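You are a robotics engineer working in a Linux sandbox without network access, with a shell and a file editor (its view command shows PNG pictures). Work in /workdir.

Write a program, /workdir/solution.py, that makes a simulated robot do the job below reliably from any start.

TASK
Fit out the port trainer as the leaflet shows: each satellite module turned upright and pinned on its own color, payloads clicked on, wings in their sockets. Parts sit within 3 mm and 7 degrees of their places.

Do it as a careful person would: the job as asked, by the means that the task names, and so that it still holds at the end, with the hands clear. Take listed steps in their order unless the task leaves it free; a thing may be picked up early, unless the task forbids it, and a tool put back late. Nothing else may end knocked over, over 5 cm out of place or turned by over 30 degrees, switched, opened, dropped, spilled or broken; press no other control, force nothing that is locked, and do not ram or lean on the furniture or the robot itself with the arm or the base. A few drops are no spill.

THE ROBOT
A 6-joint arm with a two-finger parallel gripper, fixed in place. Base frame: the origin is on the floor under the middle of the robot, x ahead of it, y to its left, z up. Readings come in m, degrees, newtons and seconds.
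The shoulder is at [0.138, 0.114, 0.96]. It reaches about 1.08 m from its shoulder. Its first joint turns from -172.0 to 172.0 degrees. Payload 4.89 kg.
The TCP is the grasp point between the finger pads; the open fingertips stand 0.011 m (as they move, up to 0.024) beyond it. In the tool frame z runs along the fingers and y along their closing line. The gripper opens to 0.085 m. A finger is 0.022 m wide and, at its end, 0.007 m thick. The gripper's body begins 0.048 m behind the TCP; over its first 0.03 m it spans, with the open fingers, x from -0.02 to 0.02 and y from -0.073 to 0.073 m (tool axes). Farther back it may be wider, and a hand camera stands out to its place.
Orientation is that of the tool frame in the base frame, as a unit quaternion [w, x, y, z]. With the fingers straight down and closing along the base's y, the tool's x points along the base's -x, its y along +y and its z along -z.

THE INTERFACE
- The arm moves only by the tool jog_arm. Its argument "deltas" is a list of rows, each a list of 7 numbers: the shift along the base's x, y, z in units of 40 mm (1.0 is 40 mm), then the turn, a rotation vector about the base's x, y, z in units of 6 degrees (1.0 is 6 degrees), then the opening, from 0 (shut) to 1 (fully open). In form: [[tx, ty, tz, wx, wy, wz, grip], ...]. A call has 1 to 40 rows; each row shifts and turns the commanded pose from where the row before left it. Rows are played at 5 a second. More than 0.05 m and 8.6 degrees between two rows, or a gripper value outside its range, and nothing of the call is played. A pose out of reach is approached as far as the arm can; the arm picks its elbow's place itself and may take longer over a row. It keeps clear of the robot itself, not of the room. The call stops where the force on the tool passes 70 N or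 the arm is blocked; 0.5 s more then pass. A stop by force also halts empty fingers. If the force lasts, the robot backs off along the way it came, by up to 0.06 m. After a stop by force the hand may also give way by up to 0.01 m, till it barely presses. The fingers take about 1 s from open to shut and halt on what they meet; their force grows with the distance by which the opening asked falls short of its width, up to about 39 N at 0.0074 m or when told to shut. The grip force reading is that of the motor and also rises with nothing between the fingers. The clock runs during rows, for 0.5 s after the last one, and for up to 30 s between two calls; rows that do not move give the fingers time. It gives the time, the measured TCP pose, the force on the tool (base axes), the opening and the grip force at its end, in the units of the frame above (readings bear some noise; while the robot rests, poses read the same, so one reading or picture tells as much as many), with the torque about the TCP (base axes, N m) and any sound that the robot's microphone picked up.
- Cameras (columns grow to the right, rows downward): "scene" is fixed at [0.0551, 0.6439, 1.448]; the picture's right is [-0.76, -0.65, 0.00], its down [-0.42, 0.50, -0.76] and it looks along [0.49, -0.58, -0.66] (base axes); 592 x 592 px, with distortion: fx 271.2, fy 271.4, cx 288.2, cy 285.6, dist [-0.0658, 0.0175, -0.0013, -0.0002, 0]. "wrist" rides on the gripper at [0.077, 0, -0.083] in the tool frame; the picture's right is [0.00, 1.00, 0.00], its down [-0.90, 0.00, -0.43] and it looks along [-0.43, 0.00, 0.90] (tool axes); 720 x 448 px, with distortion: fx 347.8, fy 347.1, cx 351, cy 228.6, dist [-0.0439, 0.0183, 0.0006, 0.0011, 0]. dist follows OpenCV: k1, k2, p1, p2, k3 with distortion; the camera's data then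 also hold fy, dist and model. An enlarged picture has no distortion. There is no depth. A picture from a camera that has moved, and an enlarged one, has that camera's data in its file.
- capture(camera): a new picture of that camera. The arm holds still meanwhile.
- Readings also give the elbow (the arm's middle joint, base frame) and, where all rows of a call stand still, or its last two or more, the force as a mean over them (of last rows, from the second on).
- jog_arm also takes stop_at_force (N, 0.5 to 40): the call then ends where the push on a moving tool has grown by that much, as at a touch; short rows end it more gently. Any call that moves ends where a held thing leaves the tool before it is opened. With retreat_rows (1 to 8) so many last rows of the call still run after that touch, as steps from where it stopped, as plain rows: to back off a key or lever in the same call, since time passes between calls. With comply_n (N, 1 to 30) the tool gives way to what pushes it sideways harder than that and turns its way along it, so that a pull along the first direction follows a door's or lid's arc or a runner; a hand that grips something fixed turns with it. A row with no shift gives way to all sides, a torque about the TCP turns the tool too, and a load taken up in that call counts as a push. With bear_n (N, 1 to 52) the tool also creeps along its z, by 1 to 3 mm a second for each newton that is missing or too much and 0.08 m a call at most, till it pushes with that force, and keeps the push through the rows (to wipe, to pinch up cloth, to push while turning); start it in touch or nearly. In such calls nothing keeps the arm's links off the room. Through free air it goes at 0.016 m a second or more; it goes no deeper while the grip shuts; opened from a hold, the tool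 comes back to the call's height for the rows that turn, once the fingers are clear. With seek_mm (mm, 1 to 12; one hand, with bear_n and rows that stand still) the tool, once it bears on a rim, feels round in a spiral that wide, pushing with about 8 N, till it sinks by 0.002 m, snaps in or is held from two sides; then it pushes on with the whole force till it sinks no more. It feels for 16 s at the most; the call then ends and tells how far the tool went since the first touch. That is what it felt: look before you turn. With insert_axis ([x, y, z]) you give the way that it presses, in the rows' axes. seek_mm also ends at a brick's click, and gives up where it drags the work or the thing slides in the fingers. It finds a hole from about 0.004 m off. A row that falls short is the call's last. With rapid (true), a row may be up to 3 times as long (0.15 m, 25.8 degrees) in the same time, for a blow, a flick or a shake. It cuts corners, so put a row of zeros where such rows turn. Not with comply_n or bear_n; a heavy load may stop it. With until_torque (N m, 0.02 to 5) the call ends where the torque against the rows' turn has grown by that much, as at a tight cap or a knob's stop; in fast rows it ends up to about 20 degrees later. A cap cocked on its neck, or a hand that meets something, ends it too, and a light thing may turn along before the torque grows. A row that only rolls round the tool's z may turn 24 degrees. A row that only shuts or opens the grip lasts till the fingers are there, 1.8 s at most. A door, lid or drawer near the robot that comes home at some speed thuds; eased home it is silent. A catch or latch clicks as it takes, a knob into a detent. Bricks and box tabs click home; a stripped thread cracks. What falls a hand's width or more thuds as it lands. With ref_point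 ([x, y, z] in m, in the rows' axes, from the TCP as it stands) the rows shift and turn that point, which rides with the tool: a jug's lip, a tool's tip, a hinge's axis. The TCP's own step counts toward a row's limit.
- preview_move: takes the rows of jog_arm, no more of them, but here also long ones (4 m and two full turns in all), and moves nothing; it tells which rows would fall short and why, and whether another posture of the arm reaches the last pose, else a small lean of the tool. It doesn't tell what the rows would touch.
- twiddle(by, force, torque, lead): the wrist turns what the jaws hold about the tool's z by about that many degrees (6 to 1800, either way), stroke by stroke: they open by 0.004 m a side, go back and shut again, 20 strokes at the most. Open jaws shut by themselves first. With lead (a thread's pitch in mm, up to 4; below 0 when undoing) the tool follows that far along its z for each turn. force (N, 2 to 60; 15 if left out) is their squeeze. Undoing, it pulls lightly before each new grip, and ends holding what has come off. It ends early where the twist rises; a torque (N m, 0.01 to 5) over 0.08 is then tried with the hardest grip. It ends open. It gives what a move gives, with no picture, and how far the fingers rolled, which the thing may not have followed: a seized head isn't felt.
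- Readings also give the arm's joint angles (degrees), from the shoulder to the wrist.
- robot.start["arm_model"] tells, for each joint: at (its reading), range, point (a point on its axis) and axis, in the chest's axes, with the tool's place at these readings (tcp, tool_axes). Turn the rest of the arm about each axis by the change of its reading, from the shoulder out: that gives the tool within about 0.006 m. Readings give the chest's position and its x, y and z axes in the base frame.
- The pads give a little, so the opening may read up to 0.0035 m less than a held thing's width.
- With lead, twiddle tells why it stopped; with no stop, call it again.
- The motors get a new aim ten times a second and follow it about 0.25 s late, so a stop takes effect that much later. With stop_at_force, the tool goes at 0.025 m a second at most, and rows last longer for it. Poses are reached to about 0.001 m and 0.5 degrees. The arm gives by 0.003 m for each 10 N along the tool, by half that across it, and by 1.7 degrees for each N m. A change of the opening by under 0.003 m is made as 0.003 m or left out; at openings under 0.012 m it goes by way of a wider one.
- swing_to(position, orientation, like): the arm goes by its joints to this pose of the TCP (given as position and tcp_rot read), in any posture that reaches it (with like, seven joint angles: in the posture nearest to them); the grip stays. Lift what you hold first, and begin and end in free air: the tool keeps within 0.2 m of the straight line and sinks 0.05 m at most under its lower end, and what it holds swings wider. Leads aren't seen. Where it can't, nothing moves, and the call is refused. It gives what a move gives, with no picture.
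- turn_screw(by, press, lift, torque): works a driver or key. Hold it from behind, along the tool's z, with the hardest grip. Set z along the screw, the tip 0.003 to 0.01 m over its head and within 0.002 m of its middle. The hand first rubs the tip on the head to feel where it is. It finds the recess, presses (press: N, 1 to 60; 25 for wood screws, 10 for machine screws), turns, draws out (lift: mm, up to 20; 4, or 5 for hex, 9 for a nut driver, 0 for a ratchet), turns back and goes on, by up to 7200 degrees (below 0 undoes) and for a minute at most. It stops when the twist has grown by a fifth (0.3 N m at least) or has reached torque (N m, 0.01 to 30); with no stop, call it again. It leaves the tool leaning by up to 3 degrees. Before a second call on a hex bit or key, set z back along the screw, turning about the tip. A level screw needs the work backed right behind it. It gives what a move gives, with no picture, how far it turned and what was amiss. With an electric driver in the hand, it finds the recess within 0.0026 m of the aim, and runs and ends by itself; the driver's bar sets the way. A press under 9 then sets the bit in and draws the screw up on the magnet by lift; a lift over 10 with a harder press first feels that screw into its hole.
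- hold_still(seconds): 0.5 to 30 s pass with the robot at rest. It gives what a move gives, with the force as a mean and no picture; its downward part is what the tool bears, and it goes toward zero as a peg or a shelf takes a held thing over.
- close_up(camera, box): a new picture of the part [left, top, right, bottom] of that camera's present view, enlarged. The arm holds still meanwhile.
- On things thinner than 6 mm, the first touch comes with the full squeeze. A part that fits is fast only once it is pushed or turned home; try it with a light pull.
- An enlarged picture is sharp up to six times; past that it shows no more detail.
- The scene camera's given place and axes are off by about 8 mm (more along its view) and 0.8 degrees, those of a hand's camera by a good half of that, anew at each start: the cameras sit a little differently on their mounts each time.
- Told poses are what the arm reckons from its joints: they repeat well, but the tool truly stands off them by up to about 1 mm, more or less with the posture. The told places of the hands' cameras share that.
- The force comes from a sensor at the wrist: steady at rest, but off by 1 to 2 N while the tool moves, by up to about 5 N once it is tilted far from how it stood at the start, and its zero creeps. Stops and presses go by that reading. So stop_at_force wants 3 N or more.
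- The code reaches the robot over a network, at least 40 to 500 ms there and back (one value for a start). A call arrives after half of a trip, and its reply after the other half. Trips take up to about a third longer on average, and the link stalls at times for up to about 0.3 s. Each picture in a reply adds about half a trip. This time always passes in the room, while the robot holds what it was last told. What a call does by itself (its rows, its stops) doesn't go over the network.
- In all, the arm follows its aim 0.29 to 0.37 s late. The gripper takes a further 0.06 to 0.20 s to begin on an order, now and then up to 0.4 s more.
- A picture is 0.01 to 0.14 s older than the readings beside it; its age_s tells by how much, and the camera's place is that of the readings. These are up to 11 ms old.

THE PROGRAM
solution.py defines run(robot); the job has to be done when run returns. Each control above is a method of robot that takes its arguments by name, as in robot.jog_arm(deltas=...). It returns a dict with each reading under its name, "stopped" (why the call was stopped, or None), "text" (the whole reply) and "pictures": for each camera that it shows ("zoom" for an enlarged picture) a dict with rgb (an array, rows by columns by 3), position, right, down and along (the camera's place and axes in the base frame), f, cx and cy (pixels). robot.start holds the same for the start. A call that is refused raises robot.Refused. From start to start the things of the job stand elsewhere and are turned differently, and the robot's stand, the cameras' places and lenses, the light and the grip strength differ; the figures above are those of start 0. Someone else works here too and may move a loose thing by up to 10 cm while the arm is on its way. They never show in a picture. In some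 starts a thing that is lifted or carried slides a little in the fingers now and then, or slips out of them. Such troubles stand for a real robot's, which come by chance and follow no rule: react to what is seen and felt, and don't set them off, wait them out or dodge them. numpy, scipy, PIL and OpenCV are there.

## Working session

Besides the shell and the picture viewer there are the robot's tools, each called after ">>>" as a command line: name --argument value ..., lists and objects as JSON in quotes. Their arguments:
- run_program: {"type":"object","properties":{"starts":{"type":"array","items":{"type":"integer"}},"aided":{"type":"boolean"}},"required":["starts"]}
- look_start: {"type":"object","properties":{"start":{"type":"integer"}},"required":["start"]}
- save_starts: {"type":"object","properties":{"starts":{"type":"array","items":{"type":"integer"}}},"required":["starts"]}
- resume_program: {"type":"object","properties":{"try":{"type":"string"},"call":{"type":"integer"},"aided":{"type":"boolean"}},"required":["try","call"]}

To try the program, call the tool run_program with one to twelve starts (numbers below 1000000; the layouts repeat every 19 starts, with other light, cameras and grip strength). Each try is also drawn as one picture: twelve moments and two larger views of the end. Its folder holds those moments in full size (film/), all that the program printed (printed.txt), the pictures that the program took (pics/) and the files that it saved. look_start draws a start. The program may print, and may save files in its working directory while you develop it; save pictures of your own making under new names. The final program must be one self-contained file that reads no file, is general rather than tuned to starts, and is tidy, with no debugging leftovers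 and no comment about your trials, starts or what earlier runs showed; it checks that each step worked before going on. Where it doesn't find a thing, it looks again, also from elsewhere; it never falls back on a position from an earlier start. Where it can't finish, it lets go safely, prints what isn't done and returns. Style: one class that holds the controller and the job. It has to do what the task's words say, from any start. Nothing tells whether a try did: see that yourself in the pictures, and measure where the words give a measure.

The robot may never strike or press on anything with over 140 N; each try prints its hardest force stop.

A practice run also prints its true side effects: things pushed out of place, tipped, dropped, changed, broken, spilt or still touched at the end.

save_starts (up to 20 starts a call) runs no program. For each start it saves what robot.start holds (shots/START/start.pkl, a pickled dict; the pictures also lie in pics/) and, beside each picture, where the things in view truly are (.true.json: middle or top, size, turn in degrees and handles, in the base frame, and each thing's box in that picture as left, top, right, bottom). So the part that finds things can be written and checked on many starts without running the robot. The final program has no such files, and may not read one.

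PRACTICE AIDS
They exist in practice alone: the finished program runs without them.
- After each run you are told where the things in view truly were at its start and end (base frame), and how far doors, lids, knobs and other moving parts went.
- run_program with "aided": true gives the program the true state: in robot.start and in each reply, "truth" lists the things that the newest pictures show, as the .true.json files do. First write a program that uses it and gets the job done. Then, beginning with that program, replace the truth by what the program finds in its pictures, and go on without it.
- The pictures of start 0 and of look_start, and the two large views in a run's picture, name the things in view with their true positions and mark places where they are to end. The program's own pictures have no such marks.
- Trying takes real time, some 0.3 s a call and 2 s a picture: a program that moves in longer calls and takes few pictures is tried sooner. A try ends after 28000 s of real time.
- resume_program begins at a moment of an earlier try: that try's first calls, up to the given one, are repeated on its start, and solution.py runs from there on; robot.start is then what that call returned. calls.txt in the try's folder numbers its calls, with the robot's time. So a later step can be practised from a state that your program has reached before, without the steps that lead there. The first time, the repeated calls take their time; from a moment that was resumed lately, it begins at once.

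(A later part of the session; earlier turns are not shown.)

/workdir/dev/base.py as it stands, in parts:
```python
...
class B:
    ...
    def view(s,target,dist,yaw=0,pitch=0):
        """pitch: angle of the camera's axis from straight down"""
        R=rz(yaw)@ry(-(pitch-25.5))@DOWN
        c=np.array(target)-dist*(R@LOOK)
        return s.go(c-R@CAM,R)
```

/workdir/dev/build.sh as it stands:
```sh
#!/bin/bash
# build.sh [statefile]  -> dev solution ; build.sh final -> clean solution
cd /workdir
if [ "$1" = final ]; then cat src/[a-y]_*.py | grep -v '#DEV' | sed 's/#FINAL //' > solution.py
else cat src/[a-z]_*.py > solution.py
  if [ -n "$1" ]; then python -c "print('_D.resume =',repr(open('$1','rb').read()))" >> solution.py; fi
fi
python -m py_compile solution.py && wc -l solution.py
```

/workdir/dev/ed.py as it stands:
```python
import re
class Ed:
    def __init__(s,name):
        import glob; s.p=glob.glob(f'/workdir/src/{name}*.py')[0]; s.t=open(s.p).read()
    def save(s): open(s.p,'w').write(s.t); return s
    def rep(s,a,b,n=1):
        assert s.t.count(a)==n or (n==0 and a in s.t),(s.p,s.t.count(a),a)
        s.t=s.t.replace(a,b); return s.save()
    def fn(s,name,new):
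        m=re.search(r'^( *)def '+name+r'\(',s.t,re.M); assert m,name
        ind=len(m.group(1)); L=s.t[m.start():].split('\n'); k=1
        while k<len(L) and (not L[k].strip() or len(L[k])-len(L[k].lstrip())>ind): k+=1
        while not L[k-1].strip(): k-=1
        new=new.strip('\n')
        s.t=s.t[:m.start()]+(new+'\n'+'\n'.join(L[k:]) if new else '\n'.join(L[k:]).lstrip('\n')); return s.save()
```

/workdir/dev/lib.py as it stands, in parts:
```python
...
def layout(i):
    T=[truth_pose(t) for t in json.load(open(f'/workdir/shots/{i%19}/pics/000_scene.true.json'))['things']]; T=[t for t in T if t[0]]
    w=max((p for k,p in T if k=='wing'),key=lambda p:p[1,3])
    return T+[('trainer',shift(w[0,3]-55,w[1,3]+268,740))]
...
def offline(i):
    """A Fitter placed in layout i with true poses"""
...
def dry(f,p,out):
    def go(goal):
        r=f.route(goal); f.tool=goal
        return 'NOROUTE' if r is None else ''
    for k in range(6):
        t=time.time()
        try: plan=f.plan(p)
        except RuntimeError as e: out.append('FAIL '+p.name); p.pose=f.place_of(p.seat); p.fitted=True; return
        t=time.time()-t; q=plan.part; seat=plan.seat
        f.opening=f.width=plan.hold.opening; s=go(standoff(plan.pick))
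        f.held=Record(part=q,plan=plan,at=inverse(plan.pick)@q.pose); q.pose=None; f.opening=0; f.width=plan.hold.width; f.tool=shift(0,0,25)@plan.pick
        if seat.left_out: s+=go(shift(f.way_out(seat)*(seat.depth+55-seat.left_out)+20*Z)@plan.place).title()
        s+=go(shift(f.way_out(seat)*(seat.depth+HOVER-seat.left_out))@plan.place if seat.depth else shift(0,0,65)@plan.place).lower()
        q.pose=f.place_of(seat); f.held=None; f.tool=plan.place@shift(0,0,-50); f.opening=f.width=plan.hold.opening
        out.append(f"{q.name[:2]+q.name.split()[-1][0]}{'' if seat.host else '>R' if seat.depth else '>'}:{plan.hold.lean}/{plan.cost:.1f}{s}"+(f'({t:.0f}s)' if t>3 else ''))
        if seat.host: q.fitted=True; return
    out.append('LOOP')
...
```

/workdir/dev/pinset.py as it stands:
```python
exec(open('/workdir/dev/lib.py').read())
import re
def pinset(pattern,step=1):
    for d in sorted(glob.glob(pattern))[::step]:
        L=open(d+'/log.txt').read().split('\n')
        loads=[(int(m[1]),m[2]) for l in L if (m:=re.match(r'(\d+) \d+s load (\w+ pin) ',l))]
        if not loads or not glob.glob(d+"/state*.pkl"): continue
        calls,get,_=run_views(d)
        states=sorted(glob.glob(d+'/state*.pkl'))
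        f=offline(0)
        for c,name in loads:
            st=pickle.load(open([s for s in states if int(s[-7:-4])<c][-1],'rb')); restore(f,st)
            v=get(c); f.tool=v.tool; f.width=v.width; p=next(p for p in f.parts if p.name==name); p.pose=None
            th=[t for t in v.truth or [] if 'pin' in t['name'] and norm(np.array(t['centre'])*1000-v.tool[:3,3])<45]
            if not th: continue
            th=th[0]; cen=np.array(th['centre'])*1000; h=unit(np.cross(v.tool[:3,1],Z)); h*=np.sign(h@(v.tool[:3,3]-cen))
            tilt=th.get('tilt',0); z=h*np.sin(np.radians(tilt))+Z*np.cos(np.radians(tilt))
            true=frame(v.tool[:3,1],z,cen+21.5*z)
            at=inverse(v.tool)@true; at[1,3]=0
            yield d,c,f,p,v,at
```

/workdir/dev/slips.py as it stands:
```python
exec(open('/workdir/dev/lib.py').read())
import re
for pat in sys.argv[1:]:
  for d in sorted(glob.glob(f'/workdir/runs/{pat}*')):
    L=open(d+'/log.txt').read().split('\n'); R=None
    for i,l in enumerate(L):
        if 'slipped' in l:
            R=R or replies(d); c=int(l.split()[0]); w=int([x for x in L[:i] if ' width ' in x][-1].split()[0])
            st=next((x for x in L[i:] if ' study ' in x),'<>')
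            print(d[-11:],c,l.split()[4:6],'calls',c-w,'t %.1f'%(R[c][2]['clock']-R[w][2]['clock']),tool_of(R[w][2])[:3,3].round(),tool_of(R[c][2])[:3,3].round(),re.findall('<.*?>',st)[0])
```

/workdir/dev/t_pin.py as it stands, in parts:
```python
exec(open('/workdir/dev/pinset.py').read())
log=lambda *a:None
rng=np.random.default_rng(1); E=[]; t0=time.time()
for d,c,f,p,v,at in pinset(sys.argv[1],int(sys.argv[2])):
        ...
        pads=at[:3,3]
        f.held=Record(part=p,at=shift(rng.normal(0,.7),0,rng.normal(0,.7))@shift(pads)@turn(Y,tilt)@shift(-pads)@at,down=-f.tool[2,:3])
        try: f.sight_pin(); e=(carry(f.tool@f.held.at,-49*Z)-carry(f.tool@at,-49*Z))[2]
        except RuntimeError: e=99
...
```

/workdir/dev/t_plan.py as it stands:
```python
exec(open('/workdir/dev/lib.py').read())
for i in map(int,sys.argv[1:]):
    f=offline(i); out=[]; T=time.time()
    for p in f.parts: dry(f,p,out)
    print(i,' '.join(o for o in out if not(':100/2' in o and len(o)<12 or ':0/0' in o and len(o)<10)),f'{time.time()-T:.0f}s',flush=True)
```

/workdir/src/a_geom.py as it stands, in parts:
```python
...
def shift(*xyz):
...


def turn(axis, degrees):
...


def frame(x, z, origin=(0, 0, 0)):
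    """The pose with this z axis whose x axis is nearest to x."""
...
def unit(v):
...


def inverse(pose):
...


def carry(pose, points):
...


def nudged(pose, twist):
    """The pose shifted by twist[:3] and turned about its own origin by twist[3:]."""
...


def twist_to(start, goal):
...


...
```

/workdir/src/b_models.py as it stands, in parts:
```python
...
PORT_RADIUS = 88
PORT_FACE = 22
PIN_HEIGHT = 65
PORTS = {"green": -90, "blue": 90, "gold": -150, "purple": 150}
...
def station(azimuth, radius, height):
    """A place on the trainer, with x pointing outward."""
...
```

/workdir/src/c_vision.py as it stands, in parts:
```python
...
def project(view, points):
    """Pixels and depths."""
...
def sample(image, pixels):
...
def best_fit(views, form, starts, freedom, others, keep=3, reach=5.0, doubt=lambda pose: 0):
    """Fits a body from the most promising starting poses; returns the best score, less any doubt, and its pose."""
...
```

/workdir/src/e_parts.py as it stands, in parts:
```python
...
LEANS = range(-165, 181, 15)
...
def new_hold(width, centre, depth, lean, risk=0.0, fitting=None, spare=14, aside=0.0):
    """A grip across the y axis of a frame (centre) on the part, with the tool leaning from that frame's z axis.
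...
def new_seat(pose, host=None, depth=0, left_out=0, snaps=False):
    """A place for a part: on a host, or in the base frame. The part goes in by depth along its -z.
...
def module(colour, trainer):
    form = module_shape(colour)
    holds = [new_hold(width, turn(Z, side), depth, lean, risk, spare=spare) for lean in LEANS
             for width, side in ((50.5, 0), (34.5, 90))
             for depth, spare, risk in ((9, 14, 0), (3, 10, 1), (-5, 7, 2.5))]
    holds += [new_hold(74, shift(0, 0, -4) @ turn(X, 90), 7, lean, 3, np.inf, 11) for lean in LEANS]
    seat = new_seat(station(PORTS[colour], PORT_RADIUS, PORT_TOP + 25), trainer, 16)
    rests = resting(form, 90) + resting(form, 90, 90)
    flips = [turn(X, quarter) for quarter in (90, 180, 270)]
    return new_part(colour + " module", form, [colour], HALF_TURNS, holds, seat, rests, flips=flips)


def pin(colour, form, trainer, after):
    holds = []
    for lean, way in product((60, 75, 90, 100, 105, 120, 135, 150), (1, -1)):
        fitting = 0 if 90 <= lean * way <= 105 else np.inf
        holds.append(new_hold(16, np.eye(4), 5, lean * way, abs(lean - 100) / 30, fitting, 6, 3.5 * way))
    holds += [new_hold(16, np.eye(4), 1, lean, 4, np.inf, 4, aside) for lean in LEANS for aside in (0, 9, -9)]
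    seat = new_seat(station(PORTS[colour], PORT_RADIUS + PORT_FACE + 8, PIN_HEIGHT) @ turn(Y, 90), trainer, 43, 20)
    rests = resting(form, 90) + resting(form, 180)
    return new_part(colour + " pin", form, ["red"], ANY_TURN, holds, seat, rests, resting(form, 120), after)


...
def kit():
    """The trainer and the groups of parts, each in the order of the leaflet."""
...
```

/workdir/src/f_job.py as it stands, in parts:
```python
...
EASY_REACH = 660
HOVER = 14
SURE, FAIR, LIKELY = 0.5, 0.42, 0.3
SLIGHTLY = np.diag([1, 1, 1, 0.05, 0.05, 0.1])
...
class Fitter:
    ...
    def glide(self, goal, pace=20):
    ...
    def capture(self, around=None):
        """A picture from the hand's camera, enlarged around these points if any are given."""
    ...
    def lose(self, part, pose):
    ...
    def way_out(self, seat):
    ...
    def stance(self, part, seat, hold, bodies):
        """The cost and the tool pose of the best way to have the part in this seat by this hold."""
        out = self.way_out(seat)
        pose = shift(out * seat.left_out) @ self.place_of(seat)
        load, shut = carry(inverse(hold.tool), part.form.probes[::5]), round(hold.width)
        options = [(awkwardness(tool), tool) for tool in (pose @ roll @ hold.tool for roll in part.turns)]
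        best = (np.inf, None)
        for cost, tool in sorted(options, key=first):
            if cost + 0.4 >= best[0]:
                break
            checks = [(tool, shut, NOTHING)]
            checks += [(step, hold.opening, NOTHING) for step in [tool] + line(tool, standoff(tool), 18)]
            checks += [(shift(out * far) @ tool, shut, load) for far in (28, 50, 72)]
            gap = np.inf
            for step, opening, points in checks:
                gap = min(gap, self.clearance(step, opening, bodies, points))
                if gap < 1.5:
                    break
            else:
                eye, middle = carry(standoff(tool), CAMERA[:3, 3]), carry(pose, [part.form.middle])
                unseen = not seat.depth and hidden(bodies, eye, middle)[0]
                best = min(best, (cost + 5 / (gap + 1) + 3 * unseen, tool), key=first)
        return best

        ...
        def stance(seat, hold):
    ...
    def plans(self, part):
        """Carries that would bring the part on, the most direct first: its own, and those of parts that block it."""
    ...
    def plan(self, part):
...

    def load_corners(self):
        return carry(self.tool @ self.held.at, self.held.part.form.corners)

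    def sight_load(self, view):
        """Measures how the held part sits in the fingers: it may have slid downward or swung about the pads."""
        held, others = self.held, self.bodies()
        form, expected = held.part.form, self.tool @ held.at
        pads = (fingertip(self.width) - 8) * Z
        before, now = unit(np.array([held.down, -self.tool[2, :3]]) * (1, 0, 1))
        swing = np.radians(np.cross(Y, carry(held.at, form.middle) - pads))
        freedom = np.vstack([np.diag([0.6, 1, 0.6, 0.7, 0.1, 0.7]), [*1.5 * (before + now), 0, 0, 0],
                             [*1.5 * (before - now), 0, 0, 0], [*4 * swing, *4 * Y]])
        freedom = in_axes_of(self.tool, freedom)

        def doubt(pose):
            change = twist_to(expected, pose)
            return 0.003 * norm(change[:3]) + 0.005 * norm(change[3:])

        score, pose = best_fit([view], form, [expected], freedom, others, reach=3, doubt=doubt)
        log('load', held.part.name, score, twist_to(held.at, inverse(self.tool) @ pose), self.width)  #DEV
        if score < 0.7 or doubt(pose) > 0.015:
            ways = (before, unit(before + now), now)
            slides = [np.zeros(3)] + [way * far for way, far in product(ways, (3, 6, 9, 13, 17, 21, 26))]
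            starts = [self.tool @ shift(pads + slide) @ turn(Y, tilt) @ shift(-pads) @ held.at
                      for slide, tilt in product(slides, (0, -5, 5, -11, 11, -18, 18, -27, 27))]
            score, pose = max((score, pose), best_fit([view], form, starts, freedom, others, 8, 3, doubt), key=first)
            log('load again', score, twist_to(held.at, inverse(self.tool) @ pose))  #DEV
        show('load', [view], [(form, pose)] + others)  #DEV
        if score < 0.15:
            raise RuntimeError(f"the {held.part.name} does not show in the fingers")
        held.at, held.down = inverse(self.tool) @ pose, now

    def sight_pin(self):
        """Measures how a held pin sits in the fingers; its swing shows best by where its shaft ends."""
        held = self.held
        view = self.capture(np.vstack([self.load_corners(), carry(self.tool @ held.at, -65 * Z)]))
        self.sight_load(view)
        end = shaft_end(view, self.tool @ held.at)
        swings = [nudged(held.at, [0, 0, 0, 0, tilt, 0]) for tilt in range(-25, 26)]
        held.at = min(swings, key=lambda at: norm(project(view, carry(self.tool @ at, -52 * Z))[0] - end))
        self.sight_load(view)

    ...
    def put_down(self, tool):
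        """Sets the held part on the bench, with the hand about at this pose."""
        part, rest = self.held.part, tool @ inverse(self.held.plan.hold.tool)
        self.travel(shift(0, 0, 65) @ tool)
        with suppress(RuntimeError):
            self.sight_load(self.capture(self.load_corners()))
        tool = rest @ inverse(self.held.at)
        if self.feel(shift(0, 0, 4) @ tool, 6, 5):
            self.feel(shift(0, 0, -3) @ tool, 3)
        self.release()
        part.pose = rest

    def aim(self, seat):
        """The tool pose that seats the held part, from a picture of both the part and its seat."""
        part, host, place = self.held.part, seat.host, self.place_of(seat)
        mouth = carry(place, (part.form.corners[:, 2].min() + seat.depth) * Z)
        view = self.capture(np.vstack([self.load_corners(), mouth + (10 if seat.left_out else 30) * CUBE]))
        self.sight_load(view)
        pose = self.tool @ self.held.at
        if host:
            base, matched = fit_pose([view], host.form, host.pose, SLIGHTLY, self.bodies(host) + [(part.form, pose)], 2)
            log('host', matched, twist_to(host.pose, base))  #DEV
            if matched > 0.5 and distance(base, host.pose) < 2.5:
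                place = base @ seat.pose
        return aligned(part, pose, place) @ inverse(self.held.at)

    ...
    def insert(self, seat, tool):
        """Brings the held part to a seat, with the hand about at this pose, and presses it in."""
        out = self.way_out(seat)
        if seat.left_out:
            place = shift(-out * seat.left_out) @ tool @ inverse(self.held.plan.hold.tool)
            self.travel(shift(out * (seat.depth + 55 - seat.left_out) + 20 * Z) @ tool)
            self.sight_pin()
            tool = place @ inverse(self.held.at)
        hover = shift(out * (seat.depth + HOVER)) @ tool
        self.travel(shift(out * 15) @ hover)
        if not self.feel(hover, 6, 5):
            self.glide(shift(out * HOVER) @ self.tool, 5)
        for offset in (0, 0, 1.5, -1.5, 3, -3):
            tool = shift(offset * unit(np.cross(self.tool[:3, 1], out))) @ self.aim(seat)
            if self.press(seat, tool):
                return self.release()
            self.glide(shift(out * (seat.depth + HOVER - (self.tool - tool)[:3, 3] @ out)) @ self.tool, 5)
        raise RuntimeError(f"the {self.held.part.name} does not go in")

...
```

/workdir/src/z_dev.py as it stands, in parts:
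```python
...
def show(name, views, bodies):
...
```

```bash
cd /workdir && export OMP_NUM_THREADS=1 OPENBLAS_NUM_THREADS=1 && python - <<'E'
exec(open('dev/ed.py').read())
Ed('e_').rep('''    holds += [new_hold(74, shift(0, 0, -4) @ turn(X, 90), 7, lean, 3, np.inf, 11) for lean in LEANS]
''','''    holds += [new_hold(74, shift(0, 0, -4) @ turn(X, end), 7, lean, 3, np.inf, 11)
              for end, lean in product((90, -90), range(-75, 91, 15))]
''')
E
cat > dev/t_reach.py <<'E'
exec(open('/workdir/dev/lib.py').read())
f=offline(8); f.trainer.pose=None
for k in map(int,sys.argv[1:]):
    p=f.parts[k]
    kinds={}
    for r in p.rests: kinds.setdefault(tuple(r[2].round(2)),[]).append(r)
    for key,R in kinds.items():
        row=[]
        for rad in range(950,1251,50):
            n=0
            for r in R:
                pose=shift(np.array([rad,0,740])-carry(r,p.form.middle)*(1,1,0))@r; s=new_seat(pose)
                n+=any(f.stance(p,s,h,[])[0]<np.inf for h in p.holds)
            row.append(f'{rad}:{n}/{len(R)}')
        print(p.name,np.array(key),*row,flush=True)
E
(python dev/t_reach.py 0 11 4 & python dev/t_reach.py 8 9 10; wait); python - <<'E'
exec(open('/workdir/dev/lib.py').read())
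import collections
C=collections.defaultdict(list)
for i in range(19):
    for k,p in layout(i): C['module' if k in PORTS else k].append(int(norm(p[:2,3])))
for k,v in C.items(): print(k,sorted(v)[-9:])
E
python dev/slips.py 01 2>&1 | cut -c1-150 | tail -40
```

```text
telescope [0.   0.   1.   0.05] 950:1/1 1000:1/1 1050:1/1 1100:1/1 1150:1/1 1200:0/1 1250:0/1
green module [-1.   0.   0.  17.3] 950:24/24 1000:24/24 1050:24/24 1100:21/24 1150:1/24 1200:0/24 1250:0/24
green module [-0.   1.   0.  25.3] 950:24/24 1000:24/24 1050:24/24 1100:22/24 1150:1/24 1200:0/24 1250:0/24
left wing [-1.    0.   -0.05  8.41] 950:24/24 1000:22/24 1050:15/24 1100:7/24 1150:0/24 1200:0/24 1250:0/24
telescope [-1.  0.  0. 13.] 950:24/24 1000:24/24 1050:24/24 1100:12/24 1150:3/24 1200:0/24 1250:0/24
telescope [-0.    0.   -1.   56.05] 950:1/1 1000:1/1 1050:1/1 1100:1/1 1150:1/1 1200:0/1 1250:0/1
thruster [0.   0.   1.   0.05] 950:1/1 1000:1/1 1050:1/1 1100:1/1 1150:0/1 1200:0/1 1250:0/1
green pin [-1.    0.    0.    7.85] 950:24/24 1000:24/24 1050:24/24 1100:16/24 1150:5/24 1200:0/24 1250:0/24
green pin [-0.  0. -1.  8.] 950:1/1 1000:1/1 1050:1/1 1100:1/1 1150:0/1 1200:0/1 1250:0/1
thruster [-0.99  0.    0.12 11.92] 950:24/24 1000:24/24 1050:24/24 1100:14/24 1150:4/24 1200:0/24 1250:0/24
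thruster [-0.    0.   -1.   42.05] 950:1/1 1000:1/1 1050:1/1 1100:1/1 1150:0/1 1200:0/1 1250:0/1
dish [0.   0.   1.   0.05] 950:1/1 1000:1/1 1050:1/1 1100:1/1 1150:0/1 1200:0/1 1250:0/1
dish [-0.93  0.    0.37 11.15] 950:24/24 1000:24/24 1050:24/24 1100:20/24 1150:3/24 1200:0/24 1250:0/24
dish [-0.4   0.   -0.92 41.47] 950:24/24 1000:24/24 1050:24/24 1100:24/24 1150:7/24 1200:0/24 1250:0/24
module [980, 981, 983, 1001, 1015, 1042, 1052, 1052, 1085]
pin [724, 727, 736, 749, 764, 788, 816, 845, 875]
wing [866, 873, 886, 907, 922, 926, 933, 949, 991]
dish [815, 858, 876, 877, 886, 887, 964, 1072, 1116]
thruster [879, 887, 897, 903, 913, 917, 1004, 1029, 1052]
telescope [767, 767, 843, 848, 875, 896, 906, 909, 943]
trainer [771, 771, 785, 785, 801, 809, 819, 846, 858]
/012_start1 41 ['blue', 'module'] calls 2 t 5.7 [606. 613. 764.] [693. 414. 870.] <[788.4 394.3 755.7] z(90,-170) x-138>
/012_start4 99 ['purple', 'module'] calls 2 t 5.9 [814. 402. 769.] [649. 355. 840.] <[690.7 365.6 756.8] z(90,51) x-24>
013_start10 68 ['gold', 'module'] calls 2 t 3.2 [606. 363. 763.] [606. 363. 858.] <[631.5 358.7 757.9] z(90,166) x-153>
013_start13 33 ['green', 'module'] calls 2 t 3.7 [848. 614. 768.] [844. 610. 861.] <[853.6 616.5 756.2] z(90,33) x26>
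013_start13 61 ['green', 'module'] calls 2 t 4.1 [576. 363. 762.] [581. 355. 859.] <[570.8 357.7 756.2] z(90,90) x2>
013_start14 39 ['green', 'module'] calls 2 t 5.2 [682. 181. 766.] [710. 144. 870.] <[679.1 126.3 756.5] z(90,34) x-61>
013_start15 82 ['purple', 'module'] calls 2 t 3.7 [800. 454. 769.] [799. 454. 890.] <[814.4 480.6 758.0] z(90,-30) x-114>
013_start15 279 ['dish', 'slipped'] calls 2 t 6.0 [757.  68. 778.] [ 754.  124. 1010.] <[763.0 -104.1 781.6] z(155,-116) x64>
/013_start9 68 ['gold', 'module'] calls 2 t 4.1 [568. 288. 766.] [568. 289. 901.] <[577.5 287.5 757.0] z(90,-179) x103>
014_start25 59 ['blue', 'module'] calls 2 t 5.2 [626.  24. 763.] [ 641. -194.  875.] <[625.1 -180.4 760.8] z(90,138) x54>
016_start26 77 ['blue', 'module'] calls 2 t 3.3 [636. 552. 765.] [636. 552. 859.] <[650.1 543.4 757.8] z(90,-175) x160>
016_start29 54 ['blue', 'module'] calls 2 t 3.7 [621. 468. 768.] [620. 470. 862.] <[616.0 440.6 755.6] z(90,-154) x-79>
016_start29 329 ['right', 'wing'] calls 2 t 5.5 [ 800. -302.  864.] [815. -64. 951.] <[811.4 -130.4 739.8] z(0,150) x163>
016_start36 55 ['blue', 'module'] calls 2 t 3.8 [615. 541. 765.] [618. 533. 861.] <[623.3 542.5 756.9] z(90,-162) x-145>
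016_start40 39 ['green', 'module'] calls 2 t 5.0 [586. 553. 766.] [620. 428. 872.] <[598.9 507.3 765.5] z(90,26) x116>
016_start40 71 ['blue', 'module'] calls 2 t 4.4 [593. 408. 766.] [601. 393. 862.] <[596.6 411.8 757.6] z(90,-147) x154>
016_start40 270 ['thruster', 'slipped'] calls 2 t 5.0 [892. -94. 790.] [827. -59. 964.] <[915.9 -162.3 752.1] z(83,155) x155>
017_start46 27 ['green', 'module'] calls 2 t 3.4 [788. 581. 769.] [783. 574. 863.] <[808.4 646.7 764.4] z(90,-47) x43>
017_start47 262 ['telescope', 'slipped'] calls 2 t 5.8 [ 474. -490.  789.] [ 585. -195.  917.] <[586.3 -305.6 756.2] z(90,-171) x-157>
017_start49 276 ['dish', 'slipped'] calls 2 t 8.2 [887. -31. 778.] [846. 227. 941.] <[990.3 254.1 780.8] z(155,-24) x157>
017_start49 291 ['dish', 'slipped'] calls 1 t 1.7 [986. 256. 791.] [986. 257. 816.] <[993.9 249.3 782.2] z(157,170) x-10>
017_start51 238 ['thruster', 'slipped'] calls 1 t 1.5 [641.  93. 794.] [641.  93. 819.] <[636.4 91.6 752.1] z(83,-157) x-156>
```

```bash
cd /workdir && export OMP_NUM_THREADS=1 OPENBLAS_NUM_THREADS=1 && python - <<'E'
exec(open('dev/ed.py').read())
e=Ed('f_')
e.fn('sight_pin','')
e.fn('load_corners','''    def load_corners(self, spread=1.25):
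        return carry(self.tool @ self.held.at, spread * self.held.part.form.corners)''')
e.rep("np.vstack([self.load_corners(), mouth","np.vstack([self.load_corners(1), mouth")
e.rep("            self.sight_pin()\n","            self.sight_load(self.capture(self.load_corners()))\n")
e.rep('''        show('load', [view]''','''        if held.part in self.kit.pins:
            score, pose = best_fit([view], form, [swung_to_tip(view, pose, self.tool[:3, 1])], freedom, others, reach=3)
            log('load tip', score, twist_to(held.at, inverse(self.tool) @ pose))  #DEV
        show('load', [view]''')
e.rep('''        out = self.way_out(seat)
        if seat.left_out:
            place =''','''        out, away = self.way_out(seat), seat.depth + seat.hover
        if seat.left_out:
            place =''')
e.rep("hover = shift(out * (seat.depth + HOVER)) @ tool","hover = shift(out * away) @ tool")
e.rep("self.glide(shift(out * HOVER) @ self.tool, 5)","self.glide(shift(out * seat.hover) @ self.tool, 5)")
e.rep("(seat.depth + HOVER - (self.tool","(away - (self.tool")
e.rep("HOVER = 14\n","")
p=Ed('e_')
p.fn('new_seat','''def new_seat(pose, host=None, depth=0, left_out=0, hover=14, snaps=False):
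    """A place for a part: on a host, or in the base frame. The part goes in by depth along its -z.

    It is aimed from a gap of hover, and the fingers bring it to within left_out of that place.
    """
    return Record(pose=pose, host=host, depth=depth, left_out=left_out, hover=hover, snaps=snaps)''')
p.rep('''    seat = new_seat(station(PORTS[colour], PORT_RADIUS + PORT_FACE + 8, PIN_HEIGHT) @ turn(Y, 90), trainer, 43, 20)
''','''    place = station(PORTS[colour], PORT_RADIUS + PORT_FACE + 8, PIN_HEIGHT) @ turn(Y, 90)
    seat = new_seat(place, trainer, 43, left_out=20, hover=18)
''')
Ed('c_').fn('shaft_end','''def swung_to_tip(view, pose, hinge):
    """The pose of a pin, turned about an axis through its head till its tip is where its shaft is seen to end."""
    shaft = carry(pose, np.outer(np.arange(20, 70, 0.25), -Z))
    side = unit(np.cross(pose[:3, 2], pose[:3, 3] - view.pose[:3, 3]))
    strip = sample(view.rgb, project(view, shaft[:, None] + np.outer(np.linspace(-3.5, 3.5, 29), side))[0])
    along, across = norm(np.gradient(cv2.GaussianBlur(strip, (0, 0), 1.1), axis=(0, 1)), axis=-1)
    striped = (across - 1.5 * along).max(1) > 2.5
    end = project(view, shaft[np.argmax(np.cumsum(np.where(striped, 1, -15)))])[0]
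    swings = [nudged(pose, [0, 0, 0, *tilt * hinge]) for tilt in range(-20, 21)]
    return min(swings, key=lambda swung: norm(project(view, carry(swung, -52 * Z))[0] - end))''')
E
sed -i 's/seat.depth+HOVER/seat.depth+seat.hover/' dev/lib.py
sed -i 's/f.sight_pin()/f.sight_load(v)/; s/    if not 818<.*/    if carry(v.tool@at,0*Z)[2]>835: continue/' dev/t_pin.py
(python dev/t_pin.py 'runs/017_*' 2 v & python dev/t_pin.py 'runs/016_start[23][49]' 1 v; wait)
```

```text
016_start29 180 [-1.99 -1.83 -1.69]
016_start34 134 [-1.28 -1.87 -1.51]
016_start34 200 [-1.46 -2.38 -1.38]
016_start34 347 [  0.94   1.32 -13.67]
016_start34 441 [ 0.52 -4.42  0.56]
36 median [0.23 0.08 0.16] >1.8: [1 4 1] >3: [0 1 1] 115s
017_start45 150 [-0.31 -4.6  -0.33]
017_start45 222 [17.16  5.39 17.35]
017_start47 225 [12.56 10.83 14.82]
017_start49 220 [-1.22 -4.63 -1.36]
77 median [0.27 0.08 0.27] >1.8: [2 4 2] >3: [2 4 2] 270s
```

```bash
cd /workdir && export OMP_NUM_THREADS=1 OPENBLAS_NUM_THREADS=1 && python - <<'E'
exec(open('dev/ed.py').read())
Ed('f_').rep("        if held.part in self.kit.pins:\n","        if held.part in self.kit.pins and held.plan.seat is held.part.seat:\n")
E
sed -i 's/f.held=Record(part=p,at/f.held=Record(part=p,plan=Record(seat=p.seat),at/' dev/t_pin.py
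(python dev/t_plan.py 0 1 2 3 4 5 6 7 8 9 > /tmp/a.txt & python dev/t_plan.py 10 11 12 13 14 15 16 17 18 > /tmp/b.txt; wait); cat /tmp/a.txt /tmp/b.txt | cut -c1-260
```

```text
0 grm>:-105/7.3 grm:-45/2.8 blm:-30/2.9 gom:-45/2.9 pum:-60/3.2 16s
1 grm:-60/3.4 blm>:90/6.7(4s) blm:-30/2.6 gom:-30/2.8 pum>:-105/7.1 pum:-45/2.7 19s
2 grm>:-90/6.9(3s) grm:-45/2.8 blm:-45/3.5 gom:-30/2.8 pum:-60/3.2 18s
3 grm>:-90/7.0 grm:-45/2.9 blm:-45/3.8 gom:-45/3.7 pum:-75/4.4 17s
4 grm>:-90/6.7(3s) grm:-30/2.6 blm:-45/3.9 gom:-30/2.9 pum>:-90/6.6(5s) pum:-30/2.5 26s
5 grm>:-105/7.2(4s) grm:-45/2.8 blm:-30/3.0 gom:-45/3.1 pum:-75/4.0 tht>:0/0.4(15s) 34s
6 grm:-45/2.8 blm>:90/6.7(4s) blm:-30/2.5 gom:-30/2.9 pum:-45/2.8 grp:100/3.0 tet>:15/1.1(13s) did:-30/1.8 riw:-30/2.1 30s
7 grm>:-120/7.7 grm:-30/2.6 blm:-45/3.3 gom:-45/3.1 pum>:-105/7.2(3s) pum:-45/2.7 tht:-15/0.8 21s
8 grm>:-105/7.4 grm:-45/2.9 blm>:90/6.8(5s) blm:-30/2.8 gom:-30/2.8 pum>:-90/6.8(3s) pum:-45/2.7 26s
9 grm>:-90/6.9(3s) grm:-45/2.8 blm>:90/6.8(4s) blm:-30/2.6 gom:-45/3.9 pum:-45/2.8 tet>:0/0.6(12s) 36s
10 grm>:-90/6.8(3s) grm:-45/2.8 blm>:90/6.8(4s) blm:-30/2.6 gom:-30/2.9 pum>:-90/8.6(5s) pum:-30/2.5 25s
11 grm>:-45/10.5 grm:-45/2.2 blm>:90/7.1(4s) blm:-30/3.0 gom:-45/3.4 pum>:-90/6.9 pum:-45/2.7 lew:-15/0.9 22s
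12 grm>:-105/7.1(4s) grm:-30/2.6 blm>:90/6.9(4s) blm:-30/2.9 gom:-30/2.9 pum>:-90/6.6(4s) pum:-30/2.5 tht:-30/1.3 29s
13 grm>:-120/7.7 grm:-30/2.6 blm:-45/3.6 gom:-45/2.9 pum>:-90/7.0(5s) pum:-45/2.7 tht:-15/1.4 29s
14 grm>:-105/7.3(4s) grm:-45/2.8 blm>:90/6.9(6s) blm:-30/2.8 gom:-45/2.9 pum>:-90/6.6(3s) pum:-30/2.5 tet>:0/0.4(11s) tht:-15/0.6 did:-52/6.2 38s
15 grm>:-90/6.8 grm:-30/2.7 blm>:90/6.9(5s) blm:-30/2.8 gom:-45/3.4 pum:-75/4.2 21s
16 grm>:-120/8.2(4s) grm:-45/3.0 blm:-30/2.9 gom:-30/2.8 pum>:90/9.8 pum:-30/2.6 23s
17 grm>:-90/7.2(4s) grm:-45/2.9 blm:-45/4.1 gom:-30/2.8 pum:-75/3.9 22s
18 grm>:-105/7.3(3s) grm:-45/2.9 blm:-30/2.9 gom:-45/3.2 pum>:-90/6.9 pum:-30/2.5 tht>:0/0.4(10s) 28s
```

```bash
cd /workdir && python - <<'E'
exec(open('dev/ed.py').read())
Ed('f_').fn('plan','''    def plan(self, part):
        """The next carry. Where there is none, the part is looked at once more, and then left for the next round."""
        for plan in self.plans(part):
            if plan.cost < np.inf:
                return plan
        part.given_up = part.wariness < 1
        if not part.given_up:
            self.lose(part, part.pose)
        raise RuntimeError(f"the {part.name} cannot be gripped where it lies")''')
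E
rm -rf bak/src_ok5 && cp -r src bak/src_ok5 && dev/build.sh
```

```text
1716 solution.py
```

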